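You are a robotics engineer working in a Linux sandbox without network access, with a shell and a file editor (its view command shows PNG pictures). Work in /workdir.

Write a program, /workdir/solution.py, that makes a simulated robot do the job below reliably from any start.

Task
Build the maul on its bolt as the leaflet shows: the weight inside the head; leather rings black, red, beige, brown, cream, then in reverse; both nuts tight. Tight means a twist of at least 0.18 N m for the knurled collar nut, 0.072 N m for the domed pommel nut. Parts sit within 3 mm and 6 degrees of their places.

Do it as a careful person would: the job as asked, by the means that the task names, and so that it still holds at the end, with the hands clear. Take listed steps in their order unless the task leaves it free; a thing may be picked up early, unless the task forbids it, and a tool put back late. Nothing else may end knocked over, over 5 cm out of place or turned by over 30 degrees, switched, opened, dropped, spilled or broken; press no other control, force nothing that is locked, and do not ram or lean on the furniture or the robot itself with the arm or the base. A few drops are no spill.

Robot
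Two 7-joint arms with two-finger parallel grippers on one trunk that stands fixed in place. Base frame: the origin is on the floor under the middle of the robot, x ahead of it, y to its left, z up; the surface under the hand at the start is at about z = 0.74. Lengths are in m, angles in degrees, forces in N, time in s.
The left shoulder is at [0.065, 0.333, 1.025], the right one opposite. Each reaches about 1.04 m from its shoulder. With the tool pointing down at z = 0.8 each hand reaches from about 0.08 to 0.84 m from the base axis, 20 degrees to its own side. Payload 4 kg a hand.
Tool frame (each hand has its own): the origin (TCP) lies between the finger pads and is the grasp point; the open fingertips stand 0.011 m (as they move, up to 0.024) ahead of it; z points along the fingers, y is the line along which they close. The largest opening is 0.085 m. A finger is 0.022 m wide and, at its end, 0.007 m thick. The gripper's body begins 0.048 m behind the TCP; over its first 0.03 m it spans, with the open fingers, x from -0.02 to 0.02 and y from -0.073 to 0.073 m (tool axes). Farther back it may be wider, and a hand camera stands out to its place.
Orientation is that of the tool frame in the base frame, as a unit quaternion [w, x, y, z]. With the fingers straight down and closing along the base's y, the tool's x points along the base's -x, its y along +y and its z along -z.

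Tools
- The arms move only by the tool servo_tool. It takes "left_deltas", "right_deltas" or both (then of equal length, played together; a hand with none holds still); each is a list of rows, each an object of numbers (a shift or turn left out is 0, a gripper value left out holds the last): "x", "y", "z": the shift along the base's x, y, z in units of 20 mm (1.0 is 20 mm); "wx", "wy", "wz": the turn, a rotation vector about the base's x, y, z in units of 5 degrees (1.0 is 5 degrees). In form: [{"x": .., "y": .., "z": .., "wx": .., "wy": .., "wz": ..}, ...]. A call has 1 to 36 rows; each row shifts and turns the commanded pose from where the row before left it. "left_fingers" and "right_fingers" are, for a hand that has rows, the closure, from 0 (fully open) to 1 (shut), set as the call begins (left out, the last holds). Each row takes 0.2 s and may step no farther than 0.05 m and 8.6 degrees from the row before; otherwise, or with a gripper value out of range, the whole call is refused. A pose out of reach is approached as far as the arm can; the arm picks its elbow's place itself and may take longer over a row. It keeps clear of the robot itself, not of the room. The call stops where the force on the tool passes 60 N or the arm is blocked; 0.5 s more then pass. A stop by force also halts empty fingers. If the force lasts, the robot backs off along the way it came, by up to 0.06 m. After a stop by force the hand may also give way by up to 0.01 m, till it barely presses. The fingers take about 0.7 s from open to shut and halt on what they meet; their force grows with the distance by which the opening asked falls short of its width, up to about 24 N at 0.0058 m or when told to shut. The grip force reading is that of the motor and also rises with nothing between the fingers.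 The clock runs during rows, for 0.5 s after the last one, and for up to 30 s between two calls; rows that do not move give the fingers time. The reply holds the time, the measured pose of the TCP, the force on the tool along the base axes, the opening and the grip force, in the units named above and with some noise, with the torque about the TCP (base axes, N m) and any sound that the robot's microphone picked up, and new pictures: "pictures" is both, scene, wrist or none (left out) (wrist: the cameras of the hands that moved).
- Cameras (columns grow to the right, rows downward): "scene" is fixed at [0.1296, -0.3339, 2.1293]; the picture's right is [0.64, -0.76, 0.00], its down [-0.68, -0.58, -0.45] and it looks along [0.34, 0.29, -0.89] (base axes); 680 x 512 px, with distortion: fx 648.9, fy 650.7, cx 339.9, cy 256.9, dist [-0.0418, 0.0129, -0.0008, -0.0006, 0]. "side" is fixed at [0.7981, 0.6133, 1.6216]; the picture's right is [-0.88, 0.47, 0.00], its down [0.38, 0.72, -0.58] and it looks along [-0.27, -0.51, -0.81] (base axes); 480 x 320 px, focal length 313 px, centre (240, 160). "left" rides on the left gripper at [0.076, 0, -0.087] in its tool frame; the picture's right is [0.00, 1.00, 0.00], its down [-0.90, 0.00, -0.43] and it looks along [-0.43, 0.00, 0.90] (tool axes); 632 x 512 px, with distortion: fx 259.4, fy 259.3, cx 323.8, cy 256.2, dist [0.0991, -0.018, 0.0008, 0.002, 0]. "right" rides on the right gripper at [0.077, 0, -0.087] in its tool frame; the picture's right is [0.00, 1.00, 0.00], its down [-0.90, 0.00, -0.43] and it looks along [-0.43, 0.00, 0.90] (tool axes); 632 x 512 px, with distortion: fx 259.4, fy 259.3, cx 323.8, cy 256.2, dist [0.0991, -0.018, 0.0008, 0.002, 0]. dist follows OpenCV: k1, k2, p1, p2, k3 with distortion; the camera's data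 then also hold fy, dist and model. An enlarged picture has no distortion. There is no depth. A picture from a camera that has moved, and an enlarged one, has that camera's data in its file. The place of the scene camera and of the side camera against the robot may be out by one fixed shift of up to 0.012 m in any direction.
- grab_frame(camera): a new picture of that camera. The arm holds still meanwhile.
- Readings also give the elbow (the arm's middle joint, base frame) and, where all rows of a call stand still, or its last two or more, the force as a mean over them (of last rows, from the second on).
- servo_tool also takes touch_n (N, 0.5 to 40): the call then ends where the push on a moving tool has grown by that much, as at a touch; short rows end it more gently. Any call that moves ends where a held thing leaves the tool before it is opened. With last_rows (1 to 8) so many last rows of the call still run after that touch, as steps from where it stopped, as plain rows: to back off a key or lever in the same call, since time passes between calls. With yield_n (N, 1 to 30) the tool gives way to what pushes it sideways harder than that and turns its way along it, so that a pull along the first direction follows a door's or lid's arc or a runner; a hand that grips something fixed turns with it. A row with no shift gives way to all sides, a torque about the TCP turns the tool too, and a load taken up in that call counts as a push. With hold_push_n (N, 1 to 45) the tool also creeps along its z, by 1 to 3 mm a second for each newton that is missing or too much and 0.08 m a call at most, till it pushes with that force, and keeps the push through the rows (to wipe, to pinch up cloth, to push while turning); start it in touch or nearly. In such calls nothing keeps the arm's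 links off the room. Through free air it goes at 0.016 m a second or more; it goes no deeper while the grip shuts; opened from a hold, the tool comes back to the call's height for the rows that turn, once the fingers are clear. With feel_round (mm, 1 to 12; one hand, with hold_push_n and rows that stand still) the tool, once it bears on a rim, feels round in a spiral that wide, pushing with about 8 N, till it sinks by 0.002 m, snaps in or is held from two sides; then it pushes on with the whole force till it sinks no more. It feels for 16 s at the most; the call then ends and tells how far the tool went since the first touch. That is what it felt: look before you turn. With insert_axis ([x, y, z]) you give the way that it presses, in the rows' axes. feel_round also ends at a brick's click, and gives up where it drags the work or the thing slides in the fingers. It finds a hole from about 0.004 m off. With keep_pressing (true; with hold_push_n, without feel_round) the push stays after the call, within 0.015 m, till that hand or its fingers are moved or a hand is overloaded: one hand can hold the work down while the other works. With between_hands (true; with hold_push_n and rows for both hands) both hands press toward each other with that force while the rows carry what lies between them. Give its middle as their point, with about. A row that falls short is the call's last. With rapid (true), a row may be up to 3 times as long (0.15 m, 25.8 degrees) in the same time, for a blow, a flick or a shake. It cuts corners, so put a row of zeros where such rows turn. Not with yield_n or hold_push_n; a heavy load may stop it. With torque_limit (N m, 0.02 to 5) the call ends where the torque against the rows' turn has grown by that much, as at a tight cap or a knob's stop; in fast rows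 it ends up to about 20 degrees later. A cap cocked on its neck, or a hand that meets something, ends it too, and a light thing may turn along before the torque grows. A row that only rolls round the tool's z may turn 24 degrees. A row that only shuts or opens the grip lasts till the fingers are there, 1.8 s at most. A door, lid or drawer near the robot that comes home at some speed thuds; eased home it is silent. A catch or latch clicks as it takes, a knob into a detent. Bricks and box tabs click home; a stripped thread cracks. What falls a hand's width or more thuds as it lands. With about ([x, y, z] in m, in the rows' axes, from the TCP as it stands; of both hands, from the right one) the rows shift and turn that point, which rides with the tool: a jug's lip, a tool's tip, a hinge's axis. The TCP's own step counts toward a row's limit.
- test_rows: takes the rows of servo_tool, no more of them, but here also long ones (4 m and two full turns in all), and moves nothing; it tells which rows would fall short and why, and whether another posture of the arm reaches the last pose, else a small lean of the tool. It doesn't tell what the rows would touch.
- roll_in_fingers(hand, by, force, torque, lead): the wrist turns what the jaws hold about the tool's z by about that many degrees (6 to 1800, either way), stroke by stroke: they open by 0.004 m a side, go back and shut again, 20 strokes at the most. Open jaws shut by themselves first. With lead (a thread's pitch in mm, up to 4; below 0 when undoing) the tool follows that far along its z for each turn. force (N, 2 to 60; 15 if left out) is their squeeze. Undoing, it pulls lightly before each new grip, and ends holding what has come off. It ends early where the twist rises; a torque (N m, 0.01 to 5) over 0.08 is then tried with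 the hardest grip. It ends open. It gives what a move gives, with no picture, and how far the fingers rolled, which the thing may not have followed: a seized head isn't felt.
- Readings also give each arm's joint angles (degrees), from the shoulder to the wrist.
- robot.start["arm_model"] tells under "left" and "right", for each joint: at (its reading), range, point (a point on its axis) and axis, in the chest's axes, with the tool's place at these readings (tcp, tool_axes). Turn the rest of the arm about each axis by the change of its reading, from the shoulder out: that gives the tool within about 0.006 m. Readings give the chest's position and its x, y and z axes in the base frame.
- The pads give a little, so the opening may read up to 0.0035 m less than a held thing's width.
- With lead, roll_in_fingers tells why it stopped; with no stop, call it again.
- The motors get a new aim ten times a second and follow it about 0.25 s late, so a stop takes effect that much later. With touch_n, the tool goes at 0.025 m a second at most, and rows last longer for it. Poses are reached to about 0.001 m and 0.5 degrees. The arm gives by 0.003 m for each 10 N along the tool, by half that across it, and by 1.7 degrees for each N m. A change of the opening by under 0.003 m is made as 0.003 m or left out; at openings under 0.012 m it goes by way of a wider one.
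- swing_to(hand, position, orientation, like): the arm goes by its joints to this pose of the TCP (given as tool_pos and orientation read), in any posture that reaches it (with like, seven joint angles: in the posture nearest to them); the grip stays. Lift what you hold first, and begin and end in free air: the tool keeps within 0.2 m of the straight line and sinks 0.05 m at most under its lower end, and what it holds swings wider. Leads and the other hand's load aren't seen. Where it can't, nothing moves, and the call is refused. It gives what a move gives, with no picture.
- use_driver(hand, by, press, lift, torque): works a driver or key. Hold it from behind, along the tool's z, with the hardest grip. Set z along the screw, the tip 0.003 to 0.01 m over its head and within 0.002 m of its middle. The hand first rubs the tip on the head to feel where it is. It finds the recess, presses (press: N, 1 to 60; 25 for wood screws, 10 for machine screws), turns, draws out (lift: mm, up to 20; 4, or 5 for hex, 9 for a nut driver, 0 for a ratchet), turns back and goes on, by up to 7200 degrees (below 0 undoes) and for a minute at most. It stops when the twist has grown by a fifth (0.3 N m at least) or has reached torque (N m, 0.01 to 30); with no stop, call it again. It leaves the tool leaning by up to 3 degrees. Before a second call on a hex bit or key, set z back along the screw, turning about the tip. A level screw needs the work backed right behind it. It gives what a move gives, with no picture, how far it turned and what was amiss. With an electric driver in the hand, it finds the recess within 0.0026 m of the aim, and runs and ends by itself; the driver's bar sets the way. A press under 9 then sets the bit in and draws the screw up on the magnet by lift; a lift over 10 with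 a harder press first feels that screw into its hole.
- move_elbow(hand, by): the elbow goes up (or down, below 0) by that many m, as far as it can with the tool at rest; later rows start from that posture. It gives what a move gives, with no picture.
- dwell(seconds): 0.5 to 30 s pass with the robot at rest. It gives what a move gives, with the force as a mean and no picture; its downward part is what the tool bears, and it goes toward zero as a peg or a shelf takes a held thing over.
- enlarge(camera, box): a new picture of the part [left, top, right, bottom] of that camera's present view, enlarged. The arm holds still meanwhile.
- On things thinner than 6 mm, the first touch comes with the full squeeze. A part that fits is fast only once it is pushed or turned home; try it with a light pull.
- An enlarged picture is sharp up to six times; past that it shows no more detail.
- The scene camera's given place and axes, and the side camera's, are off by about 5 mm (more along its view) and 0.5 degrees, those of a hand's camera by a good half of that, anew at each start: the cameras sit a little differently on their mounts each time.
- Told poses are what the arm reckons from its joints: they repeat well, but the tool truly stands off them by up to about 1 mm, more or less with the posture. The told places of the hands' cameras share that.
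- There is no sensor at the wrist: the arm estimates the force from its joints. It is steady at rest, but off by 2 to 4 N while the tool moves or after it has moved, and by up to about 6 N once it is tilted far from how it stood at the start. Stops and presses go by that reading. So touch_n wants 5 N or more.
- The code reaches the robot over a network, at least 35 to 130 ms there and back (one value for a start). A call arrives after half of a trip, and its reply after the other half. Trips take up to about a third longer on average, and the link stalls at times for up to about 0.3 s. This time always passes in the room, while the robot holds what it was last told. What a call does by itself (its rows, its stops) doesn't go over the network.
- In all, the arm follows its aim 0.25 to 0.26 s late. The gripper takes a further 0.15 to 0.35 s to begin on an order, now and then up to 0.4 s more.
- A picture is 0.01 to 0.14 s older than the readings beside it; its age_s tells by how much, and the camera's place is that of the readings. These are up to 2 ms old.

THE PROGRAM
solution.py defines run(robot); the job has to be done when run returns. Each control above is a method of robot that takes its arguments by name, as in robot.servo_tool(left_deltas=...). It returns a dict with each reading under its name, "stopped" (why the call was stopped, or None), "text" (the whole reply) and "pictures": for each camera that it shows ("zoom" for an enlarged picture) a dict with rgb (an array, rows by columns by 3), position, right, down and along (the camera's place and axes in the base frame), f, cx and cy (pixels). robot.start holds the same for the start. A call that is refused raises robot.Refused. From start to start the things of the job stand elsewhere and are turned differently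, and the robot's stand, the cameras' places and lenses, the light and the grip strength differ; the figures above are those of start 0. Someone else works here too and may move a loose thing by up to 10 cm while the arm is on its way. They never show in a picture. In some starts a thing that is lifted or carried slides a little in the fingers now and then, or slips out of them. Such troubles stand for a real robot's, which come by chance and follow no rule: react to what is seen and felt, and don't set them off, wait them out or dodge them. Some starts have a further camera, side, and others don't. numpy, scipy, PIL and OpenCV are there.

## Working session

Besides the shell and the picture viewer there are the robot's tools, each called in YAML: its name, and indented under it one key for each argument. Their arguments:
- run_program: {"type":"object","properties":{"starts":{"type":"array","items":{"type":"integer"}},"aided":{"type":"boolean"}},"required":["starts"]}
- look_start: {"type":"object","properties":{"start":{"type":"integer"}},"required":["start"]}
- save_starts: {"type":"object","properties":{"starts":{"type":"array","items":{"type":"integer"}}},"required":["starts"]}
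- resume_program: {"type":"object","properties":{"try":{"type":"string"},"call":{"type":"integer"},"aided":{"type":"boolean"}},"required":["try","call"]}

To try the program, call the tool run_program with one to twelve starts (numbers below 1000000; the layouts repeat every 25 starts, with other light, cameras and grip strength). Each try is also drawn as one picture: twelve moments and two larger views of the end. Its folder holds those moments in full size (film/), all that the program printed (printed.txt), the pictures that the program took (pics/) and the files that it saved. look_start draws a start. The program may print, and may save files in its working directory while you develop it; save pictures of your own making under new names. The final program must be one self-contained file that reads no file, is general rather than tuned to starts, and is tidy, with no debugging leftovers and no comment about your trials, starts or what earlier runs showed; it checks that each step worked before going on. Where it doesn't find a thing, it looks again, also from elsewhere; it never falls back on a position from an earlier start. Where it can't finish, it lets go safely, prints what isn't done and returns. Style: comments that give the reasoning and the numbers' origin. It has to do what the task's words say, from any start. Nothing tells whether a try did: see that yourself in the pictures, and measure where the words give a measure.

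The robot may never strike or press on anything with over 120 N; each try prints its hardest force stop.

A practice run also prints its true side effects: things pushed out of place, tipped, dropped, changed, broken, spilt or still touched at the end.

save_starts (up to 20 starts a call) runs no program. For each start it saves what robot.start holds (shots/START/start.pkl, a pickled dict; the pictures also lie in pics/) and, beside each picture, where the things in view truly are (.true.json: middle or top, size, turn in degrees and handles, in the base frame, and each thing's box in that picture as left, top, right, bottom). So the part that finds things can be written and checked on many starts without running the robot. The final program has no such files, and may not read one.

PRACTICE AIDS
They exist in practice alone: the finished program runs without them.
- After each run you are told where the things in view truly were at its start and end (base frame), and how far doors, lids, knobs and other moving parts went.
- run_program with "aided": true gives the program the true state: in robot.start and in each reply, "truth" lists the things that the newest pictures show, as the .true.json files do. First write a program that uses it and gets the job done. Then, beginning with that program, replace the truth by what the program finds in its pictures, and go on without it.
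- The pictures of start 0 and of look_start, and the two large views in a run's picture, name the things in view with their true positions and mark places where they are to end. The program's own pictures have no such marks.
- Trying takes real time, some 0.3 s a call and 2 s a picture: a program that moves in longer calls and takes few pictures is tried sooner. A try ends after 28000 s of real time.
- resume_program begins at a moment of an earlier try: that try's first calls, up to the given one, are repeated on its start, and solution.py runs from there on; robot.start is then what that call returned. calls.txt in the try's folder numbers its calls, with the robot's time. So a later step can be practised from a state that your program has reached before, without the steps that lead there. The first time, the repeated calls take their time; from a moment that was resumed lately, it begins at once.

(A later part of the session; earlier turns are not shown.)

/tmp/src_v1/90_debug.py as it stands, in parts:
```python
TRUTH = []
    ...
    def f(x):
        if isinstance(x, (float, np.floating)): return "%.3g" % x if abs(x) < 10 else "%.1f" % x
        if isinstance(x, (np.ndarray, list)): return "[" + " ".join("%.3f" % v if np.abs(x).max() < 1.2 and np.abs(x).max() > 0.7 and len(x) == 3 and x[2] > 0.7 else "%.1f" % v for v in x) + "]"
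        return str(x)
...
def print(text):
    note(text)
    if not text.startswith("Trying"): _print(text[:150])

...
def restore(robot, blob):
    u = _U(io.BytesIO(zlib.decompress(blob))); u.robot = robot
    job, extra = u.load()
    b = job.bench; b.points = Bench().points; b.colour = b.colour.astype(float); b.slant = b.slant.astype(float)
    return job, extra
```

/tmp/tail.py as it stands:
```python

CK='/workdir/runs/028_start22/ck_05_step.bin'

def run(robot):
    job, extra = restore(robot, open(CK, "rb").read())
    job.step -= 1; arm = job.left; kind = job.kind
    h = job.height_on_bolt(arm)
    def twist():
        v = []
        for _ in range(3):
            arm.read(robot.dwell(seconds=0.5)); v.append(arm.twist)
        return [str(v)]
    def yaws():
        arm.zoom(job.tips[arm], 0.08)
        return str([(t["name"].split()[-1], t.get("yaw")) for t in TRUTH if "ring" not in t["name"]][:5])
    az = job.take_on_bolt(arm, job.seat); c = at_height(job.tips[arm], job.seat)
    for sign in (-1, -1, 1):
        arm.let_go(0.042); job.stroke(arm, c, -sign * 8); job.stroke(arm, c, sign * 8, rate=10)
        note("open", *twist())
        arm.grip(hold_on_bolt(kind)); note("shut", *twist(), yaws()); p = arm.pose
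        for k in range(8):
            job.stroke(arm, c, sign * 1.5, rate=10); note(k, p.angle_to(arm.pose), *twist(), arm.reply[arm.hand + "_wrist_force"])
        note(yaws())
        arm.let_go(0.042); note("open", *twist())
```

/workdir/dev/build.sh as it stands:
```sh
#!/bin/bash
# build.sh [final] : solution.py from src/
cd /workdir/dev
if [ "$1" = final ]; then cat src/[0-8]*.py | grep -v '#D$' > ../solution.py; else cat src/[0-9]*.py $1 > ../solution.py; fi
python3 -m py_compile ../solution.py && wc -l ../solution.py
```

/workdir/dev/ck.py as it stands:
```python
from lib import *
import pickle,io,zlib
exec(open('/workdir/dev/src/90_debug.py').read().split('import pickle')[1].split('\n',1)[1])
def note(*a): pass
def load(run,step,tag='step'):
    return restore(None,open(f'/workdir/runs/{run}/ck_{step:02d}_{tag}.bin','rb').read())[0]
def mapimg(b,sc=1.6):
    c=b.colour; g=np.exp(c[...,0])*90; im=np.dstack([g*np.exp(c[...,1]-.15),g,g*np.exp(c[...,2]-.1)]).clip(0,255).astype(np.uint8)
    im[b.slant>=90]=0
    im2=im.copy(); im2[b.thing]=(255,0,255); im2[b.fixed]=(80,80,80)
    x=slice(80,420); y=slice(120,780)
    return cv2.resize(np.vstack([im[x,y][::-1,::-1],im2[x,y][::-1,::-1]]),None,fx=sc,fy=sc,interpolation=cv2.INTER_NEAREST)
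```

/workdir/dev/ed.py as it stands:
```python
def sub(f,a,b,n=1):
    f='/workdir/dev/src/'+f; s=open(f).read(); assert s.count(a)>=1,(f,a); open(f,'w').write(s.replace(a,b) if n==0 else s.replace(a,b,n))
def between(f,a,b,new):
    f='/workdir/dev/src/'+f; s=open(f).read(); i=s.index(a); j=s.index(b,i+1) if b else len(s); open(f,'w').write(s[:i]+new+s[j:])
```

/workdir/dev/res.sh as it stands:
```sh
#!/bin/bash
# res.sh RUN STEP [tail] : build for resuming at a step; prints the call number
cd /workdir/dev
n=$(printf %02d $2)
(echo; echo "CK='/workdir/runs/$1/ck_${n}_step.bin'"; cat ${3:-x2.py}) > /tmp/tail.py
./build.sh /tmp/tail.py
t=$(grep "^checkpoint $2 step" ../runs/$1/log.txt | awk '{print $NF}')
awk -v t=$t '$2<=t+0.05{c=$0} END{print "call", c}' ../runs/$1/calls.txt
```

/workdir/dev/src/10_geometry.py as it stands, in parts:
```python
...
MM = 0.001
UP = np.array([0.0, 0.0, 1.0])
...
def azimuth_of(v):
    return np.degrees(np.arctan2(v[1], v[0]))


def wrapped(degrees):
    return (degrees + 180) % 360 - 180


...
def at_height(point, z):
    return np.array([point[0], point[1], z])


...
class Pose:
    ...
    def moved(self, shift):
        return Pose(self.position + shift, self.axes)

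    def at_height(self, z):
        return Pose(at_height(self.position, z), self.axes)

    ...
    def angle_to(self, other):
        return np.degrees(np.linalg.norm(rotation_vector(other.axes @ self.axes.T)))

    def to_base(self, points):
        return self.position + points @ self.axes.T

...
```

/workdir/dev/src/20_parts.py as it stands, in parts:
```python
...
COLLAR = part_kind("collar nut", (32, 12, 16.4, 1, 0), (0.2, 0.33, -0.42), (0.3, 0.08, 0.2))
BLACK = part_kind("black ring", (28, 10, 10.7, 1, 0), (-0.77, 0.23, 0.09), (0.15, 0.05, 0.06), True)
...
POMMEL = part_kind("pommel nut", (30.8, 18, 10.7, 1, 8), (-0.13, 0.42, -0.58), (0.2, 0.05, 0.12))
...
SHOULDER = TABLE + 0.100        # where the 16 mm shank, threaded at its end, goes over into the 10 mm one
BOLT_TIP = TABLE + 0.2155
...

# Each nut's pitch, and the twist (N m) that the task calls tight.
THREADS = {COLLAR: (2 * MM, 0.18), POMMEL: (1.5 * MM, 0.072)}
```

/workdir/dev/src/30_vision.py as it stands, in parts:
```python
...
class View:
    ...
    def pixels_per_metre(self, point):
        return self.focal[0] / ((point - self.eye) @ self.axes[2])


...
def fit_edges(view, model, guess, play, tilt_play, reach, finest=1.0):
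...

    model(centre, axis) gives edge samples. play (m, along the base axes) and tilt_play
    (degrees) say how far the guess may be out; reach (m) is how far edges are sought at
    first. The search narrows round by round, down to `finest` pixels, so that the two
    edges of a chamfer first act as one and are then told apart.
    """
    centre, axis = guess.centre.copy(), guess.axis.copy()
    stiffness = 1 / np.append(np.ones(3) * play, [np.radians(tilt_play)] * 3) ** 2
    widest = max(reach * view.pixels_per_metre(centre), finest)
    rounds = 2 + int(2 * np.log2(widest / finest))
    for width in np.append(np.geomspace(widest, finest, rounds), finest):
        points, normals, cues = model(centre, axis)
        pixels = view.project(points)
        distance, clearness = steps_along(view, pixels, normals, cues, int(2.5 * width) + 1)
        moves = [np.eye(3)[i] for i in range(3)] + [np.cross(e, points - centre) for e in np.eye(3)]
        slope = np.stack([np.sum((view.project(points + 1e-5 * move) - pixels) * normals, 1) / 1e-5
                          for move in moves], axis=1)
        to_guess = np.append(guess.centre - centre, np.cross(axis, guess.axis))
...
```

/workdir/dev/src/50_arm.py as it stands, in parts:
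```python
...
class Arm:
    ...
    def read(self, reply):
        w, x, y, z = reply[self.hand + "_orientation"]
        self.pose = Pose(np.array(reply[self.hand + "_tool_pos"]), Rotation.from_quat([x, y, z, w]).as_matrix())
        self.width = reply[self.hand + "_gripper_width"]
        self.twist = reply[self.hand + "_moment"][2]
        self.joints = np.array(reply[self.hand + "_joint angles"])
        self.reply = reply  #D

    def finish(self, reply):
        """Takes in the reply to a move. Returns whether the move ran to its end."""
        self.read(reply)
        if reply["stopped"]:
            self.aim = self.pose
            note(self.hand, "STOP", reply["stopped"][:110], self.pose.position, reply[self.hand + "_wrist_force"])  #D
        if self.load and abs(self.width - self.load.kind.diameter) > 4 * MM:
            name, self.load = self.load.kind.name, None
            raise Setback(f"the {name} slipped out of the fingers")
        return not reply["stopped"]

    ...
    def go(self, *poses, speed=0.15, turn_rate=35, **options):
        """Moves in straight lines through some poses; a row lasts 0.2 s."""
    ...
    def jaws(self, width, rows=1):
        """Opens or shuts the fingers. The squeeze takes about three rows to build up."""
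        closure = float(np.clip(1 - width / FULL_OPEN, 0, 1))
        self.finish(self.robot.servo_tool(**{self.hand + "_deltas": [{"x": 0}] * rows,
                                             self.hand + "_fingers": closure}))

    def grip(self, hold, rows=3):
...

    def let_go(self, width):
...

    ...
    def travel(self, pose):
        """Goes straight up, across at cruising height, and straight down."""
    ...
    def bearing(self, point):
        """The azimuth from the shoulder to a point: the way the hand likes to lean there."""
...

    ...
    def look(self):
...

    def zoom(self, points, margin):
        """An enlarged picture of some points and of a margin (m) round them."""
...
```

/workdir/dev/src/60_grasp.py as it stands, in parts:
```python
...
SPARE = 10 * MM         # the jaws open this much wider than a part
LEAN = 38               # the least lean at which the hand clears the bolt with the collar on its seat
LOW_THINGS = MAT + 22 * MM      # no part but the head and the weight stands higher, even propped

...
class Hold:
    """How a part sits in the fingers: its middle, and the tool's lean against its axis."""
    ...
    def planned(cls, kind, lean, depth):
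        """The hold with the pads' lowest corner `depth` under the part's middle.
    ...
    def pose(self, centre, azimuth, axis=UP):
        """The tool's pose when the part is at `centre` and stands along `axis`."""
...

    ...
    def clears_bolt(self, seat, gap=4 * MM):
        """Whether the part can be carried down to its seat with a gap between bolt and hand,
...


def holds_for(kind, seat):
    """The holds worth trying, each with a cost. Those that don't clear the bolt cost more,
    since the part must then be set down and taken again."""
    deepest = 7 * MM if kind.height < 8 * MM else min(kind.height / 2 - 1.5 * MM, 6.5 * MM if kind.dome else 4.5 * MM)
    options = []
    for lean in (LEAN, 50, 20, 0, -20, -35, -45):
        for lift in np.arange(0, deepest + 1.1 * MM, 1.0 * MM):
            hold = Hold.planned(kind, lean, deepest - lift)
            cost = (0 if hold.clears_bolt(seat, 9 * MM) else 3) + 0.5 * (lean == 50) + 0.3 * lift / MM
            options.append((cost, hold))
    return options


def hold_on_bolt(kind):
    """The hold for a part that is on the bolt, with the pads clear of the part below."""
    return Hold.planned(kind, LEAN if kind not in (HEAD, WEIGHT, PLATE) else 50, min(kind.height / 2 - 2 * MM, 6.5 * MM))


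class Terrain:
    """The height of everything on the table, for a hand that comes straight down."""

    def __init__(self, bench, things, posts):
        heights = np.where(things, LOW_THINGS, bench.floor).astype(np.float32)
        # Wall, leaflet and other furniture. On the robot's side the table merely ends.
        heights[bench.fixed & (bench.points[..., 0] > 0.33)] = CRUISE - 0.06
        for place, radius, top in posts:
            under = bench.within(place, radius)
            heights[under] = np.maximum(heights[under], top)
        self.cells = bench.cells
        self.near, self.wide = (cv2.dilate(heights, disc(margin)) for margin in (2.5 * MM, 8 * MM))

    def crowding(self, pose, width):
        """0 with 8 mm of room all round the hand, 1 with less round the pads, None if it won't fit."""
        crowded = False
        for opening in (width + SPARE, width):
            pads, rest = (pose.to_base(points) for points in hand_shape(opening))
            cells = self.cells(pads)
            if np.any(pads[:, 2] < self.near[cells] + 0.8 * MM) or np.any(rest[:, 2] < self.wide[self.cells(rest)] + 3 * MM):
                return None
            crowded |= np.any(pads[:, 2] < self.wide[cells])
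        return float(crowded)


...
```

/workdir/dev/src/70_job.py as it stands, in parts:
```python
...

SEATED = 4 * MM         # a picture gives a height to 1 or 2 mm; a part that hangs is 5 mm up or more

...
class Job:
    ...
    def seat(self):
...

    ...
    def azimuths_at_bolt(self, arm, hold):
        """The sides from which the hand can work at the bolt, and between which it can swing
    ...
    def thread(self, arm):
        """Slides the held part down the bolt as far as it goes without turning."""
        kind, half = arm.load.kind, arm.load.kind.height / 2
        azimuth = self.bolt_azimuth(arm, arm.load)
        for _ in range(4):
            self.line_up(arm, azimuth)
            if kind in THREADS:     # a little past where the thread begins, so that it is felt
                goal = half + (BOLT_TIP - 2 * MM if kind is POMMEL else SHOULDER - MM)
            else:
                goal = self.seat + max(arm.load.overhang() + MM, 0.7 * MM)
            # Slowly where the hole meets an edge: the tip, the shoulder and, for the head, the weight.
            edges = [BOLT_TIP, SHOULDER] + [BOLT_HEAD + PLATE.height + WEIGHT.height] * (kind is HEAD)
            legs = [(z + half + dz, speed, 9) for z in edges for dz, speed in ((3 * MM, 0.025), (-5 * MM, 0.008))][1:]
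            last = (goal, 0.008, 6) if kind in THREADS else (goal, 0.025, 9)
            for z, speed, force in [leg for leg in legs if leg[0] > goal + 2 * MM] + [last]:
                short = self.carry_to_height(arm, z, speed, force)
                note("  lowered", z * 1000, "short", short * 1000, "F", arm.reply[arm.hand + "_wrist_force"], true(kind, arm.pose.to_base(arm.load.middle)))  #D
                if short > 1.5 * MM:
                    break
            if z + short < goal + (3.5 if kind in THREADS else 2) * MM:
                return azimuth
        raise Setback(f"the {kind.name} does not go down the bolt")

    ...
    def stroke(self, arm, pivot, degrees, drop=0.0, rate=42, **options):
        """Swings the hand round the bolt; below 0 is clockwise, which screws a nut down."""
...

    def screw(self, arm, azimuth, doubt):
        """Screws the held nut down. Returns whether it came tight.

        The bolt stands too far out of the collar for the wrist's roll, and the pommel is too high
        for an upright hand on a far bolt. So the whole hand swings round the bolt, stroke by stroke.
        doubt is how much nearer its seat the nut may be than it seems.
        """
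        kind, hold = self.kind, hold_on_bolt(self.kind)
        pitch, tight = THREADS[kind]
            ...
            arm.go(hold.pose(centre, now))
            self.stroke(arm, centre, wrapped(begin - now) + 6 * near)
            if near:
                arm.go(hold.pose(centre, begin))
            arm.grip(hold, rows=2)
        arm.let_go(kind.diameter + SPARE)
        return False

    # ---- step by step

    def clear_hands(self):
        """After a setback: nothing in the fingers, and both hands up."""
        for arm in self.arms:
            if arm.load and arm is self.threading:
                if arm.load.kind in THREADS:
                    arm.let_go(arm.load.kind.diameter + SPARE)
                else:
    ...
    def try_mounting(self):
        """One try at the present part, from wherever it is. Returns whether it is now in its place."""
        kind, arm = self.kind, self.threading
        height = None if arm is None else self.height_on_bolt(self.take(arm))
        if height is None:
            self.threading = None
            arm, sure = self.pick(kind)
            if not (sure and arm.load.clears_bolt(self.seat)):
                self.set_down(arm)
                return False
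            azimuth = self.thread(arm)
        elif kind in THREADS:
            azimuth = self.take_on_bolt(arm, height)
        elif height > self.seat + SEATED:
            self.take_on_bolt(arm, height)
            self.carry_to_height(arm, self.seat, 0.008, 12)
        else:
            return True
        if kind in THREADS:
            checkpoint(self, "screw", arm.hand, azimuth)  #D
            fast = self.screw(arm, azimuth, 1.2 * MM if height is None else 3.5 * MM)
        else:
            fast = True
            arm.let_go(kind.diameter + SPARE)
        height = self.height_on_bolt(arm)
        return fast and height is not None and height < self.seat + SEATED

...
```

```bash
cd /workdir; grep -v "miss \[\|^{" runs/031_start22/log.txt | cut -c1-200
```

```text
on bolt [-0.352 0.391 0.724] 0.607 {err 1.0 1.3 0.7 tilt 0 yaw 95.0}
open [-0.22, -0.22, -0.21]
shut [-0.19, -0.17, -0.17] [('plate', -136.0), ('head', 109.0), ('plate', -128.0), ('washer', -90.0), ('nut', 95.0)]
0 1.27 [0.04, 0.0, -0.01] [0.5 -2.0 1.9]
1 2.56 [0.14, 0.07, 0.04] [-0.1 -2.4 1.4]
2 4.11 [0.09, 0.07, 0.05] [-0.3 -2.8 1.1]
3 5.81 [0.03, -0.02, 0.01] [0.8 -3.2 1.4]
4 7.13 [-0.03, -0.02, -0.03] [1.3 -3.8 1.7]
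5 8.69 [0.15, 0.1, 0.08] [1.6 -3.7 1.2]
6 10.3 [0.13, 0.11, 0.09] [1.0 -3.4 1.5]
7 11.9 [0.07, 0.06, 0.04] [0.0 -2.4 1.0]
[('plate', -138.0), ('head', 107.0), ('plate', -131.0), ('washer', -90.0), ('nut', 91.0)]
open [0.11, 0.12, 0.13]
open [-0.31, -0.3, -0.3]
shut [-0.3, -0.3, -0.27] [('plate', -138.0), ('head', 107.0), ('plate', -131.0), ('washer', -90.0), ('nut', 91.0)]
0 0.705 [-0.05, -0.07, -0.09] [0.7 -0.8 1.9]
1 2.43 [-0.13, -0.18, -0.18] [0.9 -2.1 1.3]
2 3.59 [-0.03, -0.06, -0.11] [0.9 -0.5 1.4]
3 5.2 [-0.02, -0.09, -0.11] [0.8 -0.7 1.2]
4 6.69 [0.11, 0.05, 0.02] [1.0 -2.0 2.1]
5 8.07 [0.09, 0.04, -0.02] [0.5 -0.1 2.1]
6 9.55 [0.16, 0.12, 0.1] [-0.5 -1.3 2.5]
7 11.4 [0.25, 0.21, 0.21] [-1.8 0.1 2.4]
[('plate', -139.0), ('head', 105.0), ('plate', -135.0), ('washer', -90.0), ('nut', 87.0)]
open [-0.13, -0.15, -0.12]
open [0.0, -0.01, -0.03]
shut [-0.05, -0.07, -0.04] [('plate', -139.0), ('head', 105.0), ('plate', -135.0), ('washer', -90.0), ('nut', 87.0)]
0 1.46 [-0.08, -0.08, -0.08] [-0.4 -1.7 1.7]
1 3.03 [-0.07, -0.05, -0.06] [-0.3 -0.5 1.6]
2 4.12 [-0.16, -0.09, -0.09] [-0.4 -0.9 1.6]
3 5.63 [-0.14, -0.09, -0.09] [-2.4 -0.9 0.4]
4 7.26 [-0.03, 0.01, 0.03] [-0.9 -1.4 0.3]
5 8.49 [-0.02, 0.03, 0.06] [-1.9 -2.6 0.0]
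6 10.0 [-0.13, -0.1, -0.09] [-2.5 -1.4 0.5]
7 11.5 [-0.21, -0.15, -0.13] [-2.3 -1.1 -0.2]
[('plate', -134.0), ('head', 110.0), ('plate', -129.0), ('washer', -90.0), ('nut', 94.0)]
open [-0.11, -0.1, -0.08]
```

```bash
cd /workdir/dev; cat > x5.py <<'E'

def run(robot):
    job, extra = restore(robot, open(CK, "rb").read())
    arm = job.right; arm.read(robot.start); arm.aim = arm.pose; kind = POMMEL
    c = at_height(job.tips[arm], job.seat); hold = Hold.planned(kind, 0, 7 * MM)
    def twist():
        v = [arm.twist]
        arm.read(robot.dwell(seconds=0.5)); v.append(arm.twist)
        return [str(v)]
    def yaws():
        arm.look()
        return str([(t["name"].split()[-1], t.get("yaw")) for t in TRUTH if "ring" not in t["name"]][:6])
    arm.jaws(0.042); p = hold.pose(c, arm.bearing(c) + 40)
    arm.travel(p.moved(0.03 * UP)); arm.go(p, speed=0.03)
    for k in range(4):
        job.stroke(arm, c, -4, rate=10); note("open", *twist())
    arm.grip(hold); note("shut", *twist(), yaws()); p = arm.pose
    for k in range(12):
        job.stroke(arm, c, -(1.5 if k < 6 else 6), rate=10); note(k, p.angle_to(arm.pose), *twist(), arm.reply[arm.hand + "_wrist_force"], [l for l in arm.reply["text"].split("\n") if not l.startswith(("left", "right", "chest", "t:"))].__repr__())
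        if k in (5, 8): note(yaws())
    note(yaws())
    arm.let_go(0.042); note("open", *twist())
E
./res.sh 028_start22 16 x5.py; tail -1 ../runs/028_start22/calls.txt
```

```text
1652 ../solution.py
call 737 1259.5 s servo_tool
797 1529.8 s swing_to
```

resume_program:
  try: "028_start22"
  call: 796
  aided: true

```text
start 22: the program ran to its end; ended at 1577 s after 44 calls; force stops 0; side effects: none; picture: runs/032_start22/film.png
truly, at the start (base frame, m): brass head plate middle [0.625, 0.325, 0.759], turned -90.0 degrees; nylon head middle [0.698, 0.386, 0.771], turned 175.0 degrees; brass head plate middle [0.715, 0.245, 0.759], turned -90.0 degrees; steel weight middle [0.685, 0.184, 0.774], turned 59.0 degrees; black leather ring middle [0.439, -0.245, 0.745], turned 58.0 degrees; red leather ring middle [0.377, 0.131, 0.745], turned -28.0 degrees; beige leather ring middle [0.591, -0.312, 0.753], turned 145.0 degrees; brown leather ring middle [0.623, 0.238, 0.753], turned -120.0 degrees; cream leather ring middle [0.691, -0.376, 0.753], turned -31.0 degrees; cream leather ring middle [0.333, 0.195, 0.745], turned 76.0 degrees; brown leather ring middle [0.38, -0.258, 0.745], turned -87.0 degrees; beige leather ring middle [0.612, -0.189, 0.753], turned 44.0 degrees; red leather ring middle [0.486, -0.186, 0.751], turned -156.0 degrees; black leather ring middle [0.396, 0.348, 0.745], turned -28.0 degrees; butt washer middle [0.625, -0.365, 0.758], turned -90.0 degrees; knurled collar nut middle [0.621, 0.111, 0.751], turned 109.0 degrees
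truly, at the end (base frame, m): brass head plate middle [0.624, -0.02, 0.767], turned -138.0 degrees; nylon head middle [0.625, -0.019, 0.796], turned 107.0 degrees; brass head plate middle [0.625, -0.02, 0.825], turned -131.0 degrees; black leather ring middle [0.624, -0.02, 0.845], turned 19.0 degrees; red leather ring middle [0.625, -0.02, 0.855], turned 38.0 degrees; beige leather ring middle [0.625, -0.02, 0.865], turned 165.0 degrees; brown leather ring middle [0.625, -0.02, 0.875], turned -141.0 degrees; cream leather ring middle [0.625, -0.02, 0.885], turned -8.0 degrees; cream leather ring middle [0.625, -0.02, 0.895], turned 134.0 degrees; brown leather ring middle [0.625, -0.02, 0.905], turned -159.0 degrees; beige leather ring middle [0.625, -0.02, 0.914], turned 44.0 degrees; red leather ring middle [0.625, -0.02, 0.924], turned 171.0 degrees; black leather ring middle [0.625, -0.02, 0.934], turned -156.0 degrees; butt washer middle [0.625, -0.02, 0.942], turned -82.0 degrees; knurled collar nut middle [0.625, -0.02, 0.834], turned 90.0 degrees; domed pommel nut middle [0.625, -0.02, 0.954], turned 33.0 degrees
```

```bash
cd /workdir; grep -v "miss \[\|^{" runs/032_start22/log.txt | cut -c1-200; ls runs/032_start22/pics | grep png | tail -4
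```

```text
open [-0.07, -0.06]
open [0.08, 0.11]
open [-0.01, 0.0]
open [-0.13, -0.11]
shut [-0.14, -0.12] [('plate', -135.0), ('head', 111.0), ('plate', -127.0), ('washer', -62.0), ('nut', 96.0), ('nut', 69.0)]
0 1.35 [0.02, -0.01] [-0.5 0.0 -0.5] []
1 2.88 [0.07, 0.05] [-0.7 -0.4 -0.1] []
2 4.27 [0.19, 0.16] [-0.7 0.1 -0.8] []
3 5.75 [0.14, 0.1] [0.1 0.2 -0.5] []
4 7.24 [0.1, 0.0] [-0.8 0.6 -0.6] []
5 8.73 [0.09, 0.06] [-1.6 0.9 0.2] []
[('plate', -137.0), ('head', 108.0), ('plate', -130.0), ('washer', -68.0), ('nut', 93.0), ('nut', 60.0)]
6 14.8 [-0.01, -0.09] [-0.6 -0.3 0.0] []
7 20.7 [0.16, 0.08] [-1.1 -2.3 -0.3] []
8 26.4 [0.27, 0.13] [-1.0 -1.0 0.7] []
[('plate', -138.0), ('head', 108.0), ('plate', -130.0), ('washer', -75.0), ('nut', 92.0), ('nut', 42.0)]
9 32.2 [0.3, 0.09] [-0.6 -0.7 -0.1] []
10 38.4 [0.31, 0.19] [0.0 -1.3 -0.1] []
11 44.6 [0.18, 0.07] [-0.6 0.8 0.2] []
[('plate', -138.0), ('head', 107.0), ('plate', -131.0), ('washer', -82.0), ('nut', 90.0), ('nut', 32.0)]
open [-0.04, -0.03]
876_right.png
889_right.png
896_right.png
903_right.png
```

```bash
cd /workdir/dev; python3 - <<'E'
from ed import *
between('20_parts.py',"# Each nut's pitch",None,'''# Each nut's pitch, and how far it runs down its thread to its seat.
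THREADS = {COLLAR: (2 * MM, 12 * MM), POMMEL: (1.5 * MM, 8.7 * MM)}
''')
sub('70_job.py','''goal = half + (BOLT_TIP - 2 * MM if kind is POMMEL else SHOULDER - MM)''','''goal = self.seat + THREADS[kind][1] - MM''')
between('70_job.py','    def screw(self','    # ---- step by step','''    def regrip(self, arm, centre, azimuth, run_up=0):
        """Swings the open hand back round the nut and grips it again."""
        hold, now = hold_on_bolt(self.kind), azimuth_of(arm.aim.axes[:, 2])
        arm.go(hold.pose(centre, now))
        self.stroke(arm, centre, wrapped(azimuth - now) + run_up)
        if run_up:
            arm.go(hold.pose(centre, azimuth))
        arm.grip(hold, rows=2)

    def screw(self, arm, azimuth, free_run):
        """Screws the held nut down, quickly for free_run (m), then with care. Returns whether it came tight.

        The bolt stands too far out of the collar for the wrist's roll, and an upright hand
        doesn't reach the top of a far bolt. So the whole hand swings round it, stroke by stroke.
        """
        kind, pitch = self.kind, THREADS[self.kind][0]
        low, high = self.azimuths_at_bolt(arm, hold_on_bolt(kind))[[0, -1]]
        centre, stops = arm.pose.to_base(arm.load.middle), 0
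        total = 0  #D
        for count in range(70):
            # A quick stroke has only a guard against jamming: the joints' friction reads as up to 0.5 N m.
            degrees, rate, limit = (azimuth - low, 42, 0.8) if free_run > 0 else (min(azimuth - low, 30), 10, TWIST)
            before, drop = arm.pose, np.clip(centre[2] - self.seat, 0, pitch * degrees / 360)
            free = self.stroke(arm, centre, -degrees, drop, rate, torque_limit=limit)
            turned = before.angle_to(arm.pose)
            total += turned  #D
            if not free or count % 10 == 0: note("stroke", count, "z", centre[2] * 1000, "total", total, turned, free, rate)  #D
            arm.let_go(kind.diameter + SPARE)
            centre = at_height(centre, max(centre[2] - pitch * turned / 360, self.seat))
            free_run -= pitch * turned / 360
            # That friction stops a slow stroke now and then too, but not at once in three postures running.
            stops = stops + 1 if limit == TWIST and not free and turned < 8 else 0
            if stops == 3:
                break
            if free_run > 0:
                azimuth = high
                self.regrip(arm, centre, azimuth)
            else:
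                # The twist reads true only once the joints move the stroke's way: hence a run-up.
                azimuth = max(high - 17 * (1 + count % 3), low + 11)
                self.regrip(arm, centre, azimuth, run_up=6)
        else:
            arm.let_go(kind.diameter + SPARE)
            return False
        if kind is COLLAR:
            # Its 0.18 N m is too near the reading's error to trust the stops alone. A last stroke takes
            # up the bolt's 6 degrees of play in the jig and goes on till the pads slip, at about 0.4 N m.
            self.regrip(arm, centre, max((low + high) / 2, low + 16))
            self.stroke(arm, centre, -16, rate=20, torque_limit=0.8)
            arm.let_go(kind.diameter + SPARE)
        return True

''')
sub('70_job.py','''self.screw(arm, azimuth, 1.2 * MM if height is None else 3.5 * MM)''','''self.screw(arm, azimuth, THREADS[kind][1] - MM if height is None else height - self.seat - SEATED)''')
sub('70_job.py','''SEATED = 4 * MM ''','''TWIST = 0.27            # N m at which a stroke on a nut stops: 1.5 times what the collar needs
SEATED = 4 * MM ''')
sub('50_arm.py','''        if self.load and abs(''','''        for l in reply["text"].split("\\n"):  #D
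            if not l.startswith(("left", "right", "chest", "t:", "stopped")): note("TEXT", l[:150])  #D
        if self.load and abs(''')
E
OMP_NUM_THREADS=1 python3 - <<'E'
from ck import *
import dataclasses
for l in (38,41,44): print(l,[g for g in range(2,12) if Hold.planned(COLLAR,l,4*MM).clears_bolt(.834,g*MM)][-1:], [g for g in range(2,12) if Hold.planned(BLACK,l,3.5*MM).clears_bolt(.845,g*MM)][-1:])
off=load('028_start22',16).right.offset
fs=sorted(glob.glob('../runs/029_start22/pics/*zoom.png'))[-10:]; print([f.split('/')[-1] for f in fs])
E
cd ..; python3 dev/mont.py view/m.png 4 0.5 $(ls runs/029_start22/pics/*zoom.png | tail -9)
```

```text
38 [5] [11]
41 [8] [11]
44 [11] [11]
['1030_zoom.png', '802_zoom.png', '807_zoom.png', '809_zoom.png', '814_zoom.png', '825_zoom.png', '829_zoom.png', '834_zoom.png', '838_zoom.png']
```

View /workdir/view/m.png

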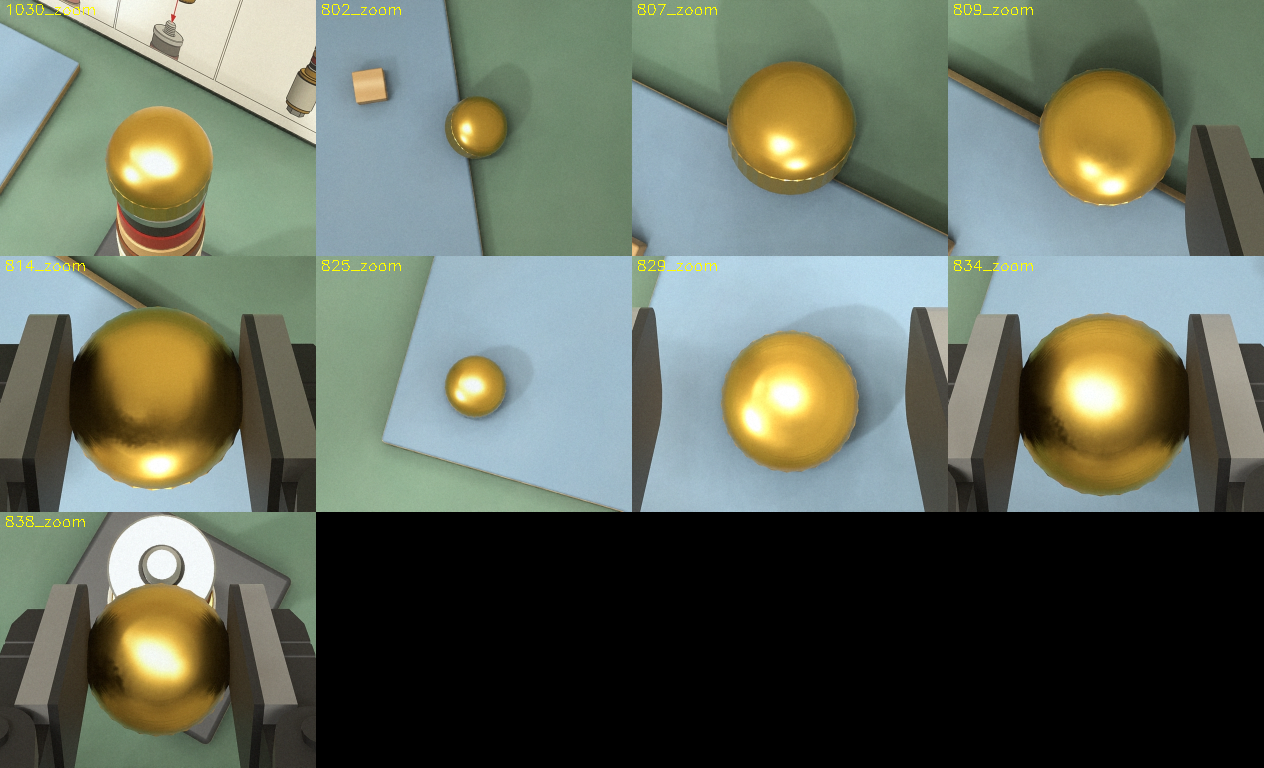

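```bash
cd /workdir/dev; python3 - <<'E'
from ed import *
sub('30_vision.py','''    widest = max(reach * view.pixels_per_metre(centre), finest)
''','''    finest = max(finest, 0.18 * MM * view.pixels_per_metre(centre))     # knurls are that ragged
    widest = max(reach * view.pixels_per_metre(centre), finest)
''')
between('60_grasp.py','def hold_on_bolt','class Terrain','''def hold_on_bolt(kind, seat):
    """The hold for a part that is on the bolt: the pads clear of the part below, at the least lean that will do."""
    holds = [Hold.planned(kind, lean, min(kind.height / 2 - 2 * MM, 6.5 * MM)) for lean in (38, 42, 46, 50)]
    return next((hold for hold in holds if hold.clears_bolt(seat, 8 * MM)), holds[-1])


''')
sub('60_grasp.py','''LEAN = 38               # the least lean at which the hand clears the bolt with the collar on its seat
''','')
sub('60_grasp.py','(LEAN, 50, 20','(38, 50, 20')
sub('70_job.py','hold_on_bolt(kind)','hold_on_bolt(kind, self.seat)',0)
sub('70_job.py','hold_on_bolt(self.kind)','hold_on_bolt(self.kind, self.seat)',0)
E
./build.sh; cat > sum.sh <<'E'
#!/bin/bash
# sum.sh RUNPREFIX : setbacks and nut strokes of each try
cd /workdir/runs
for d in $(ls -d $1_start* | sort -t t -k3 -n); do echo "--- $d $(tail -1 $d/log.txt | cut -c1-110)"; grep -E "Trying|While|=====|TEXT" $d/log.txt | awk '/=====/{st=$2; next} {sub("Trying again: ",""); c[st": "$0]++; if(c[st": "$0]==1) o[++n]=st": "$0} END{for(i=1;i<=n;i++) print "  ", c[o[i]]"x", o[i]}' | cut -c1-130; grep -E "^stroke.*False" $d/log.txt | awk '{printf "%s/%s/%s ", int($6), int($7), $9} END{print ""}' | cut -c1-260; done
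E
chmod +x sum.sh
```

```text
1646 ../solution.py
```

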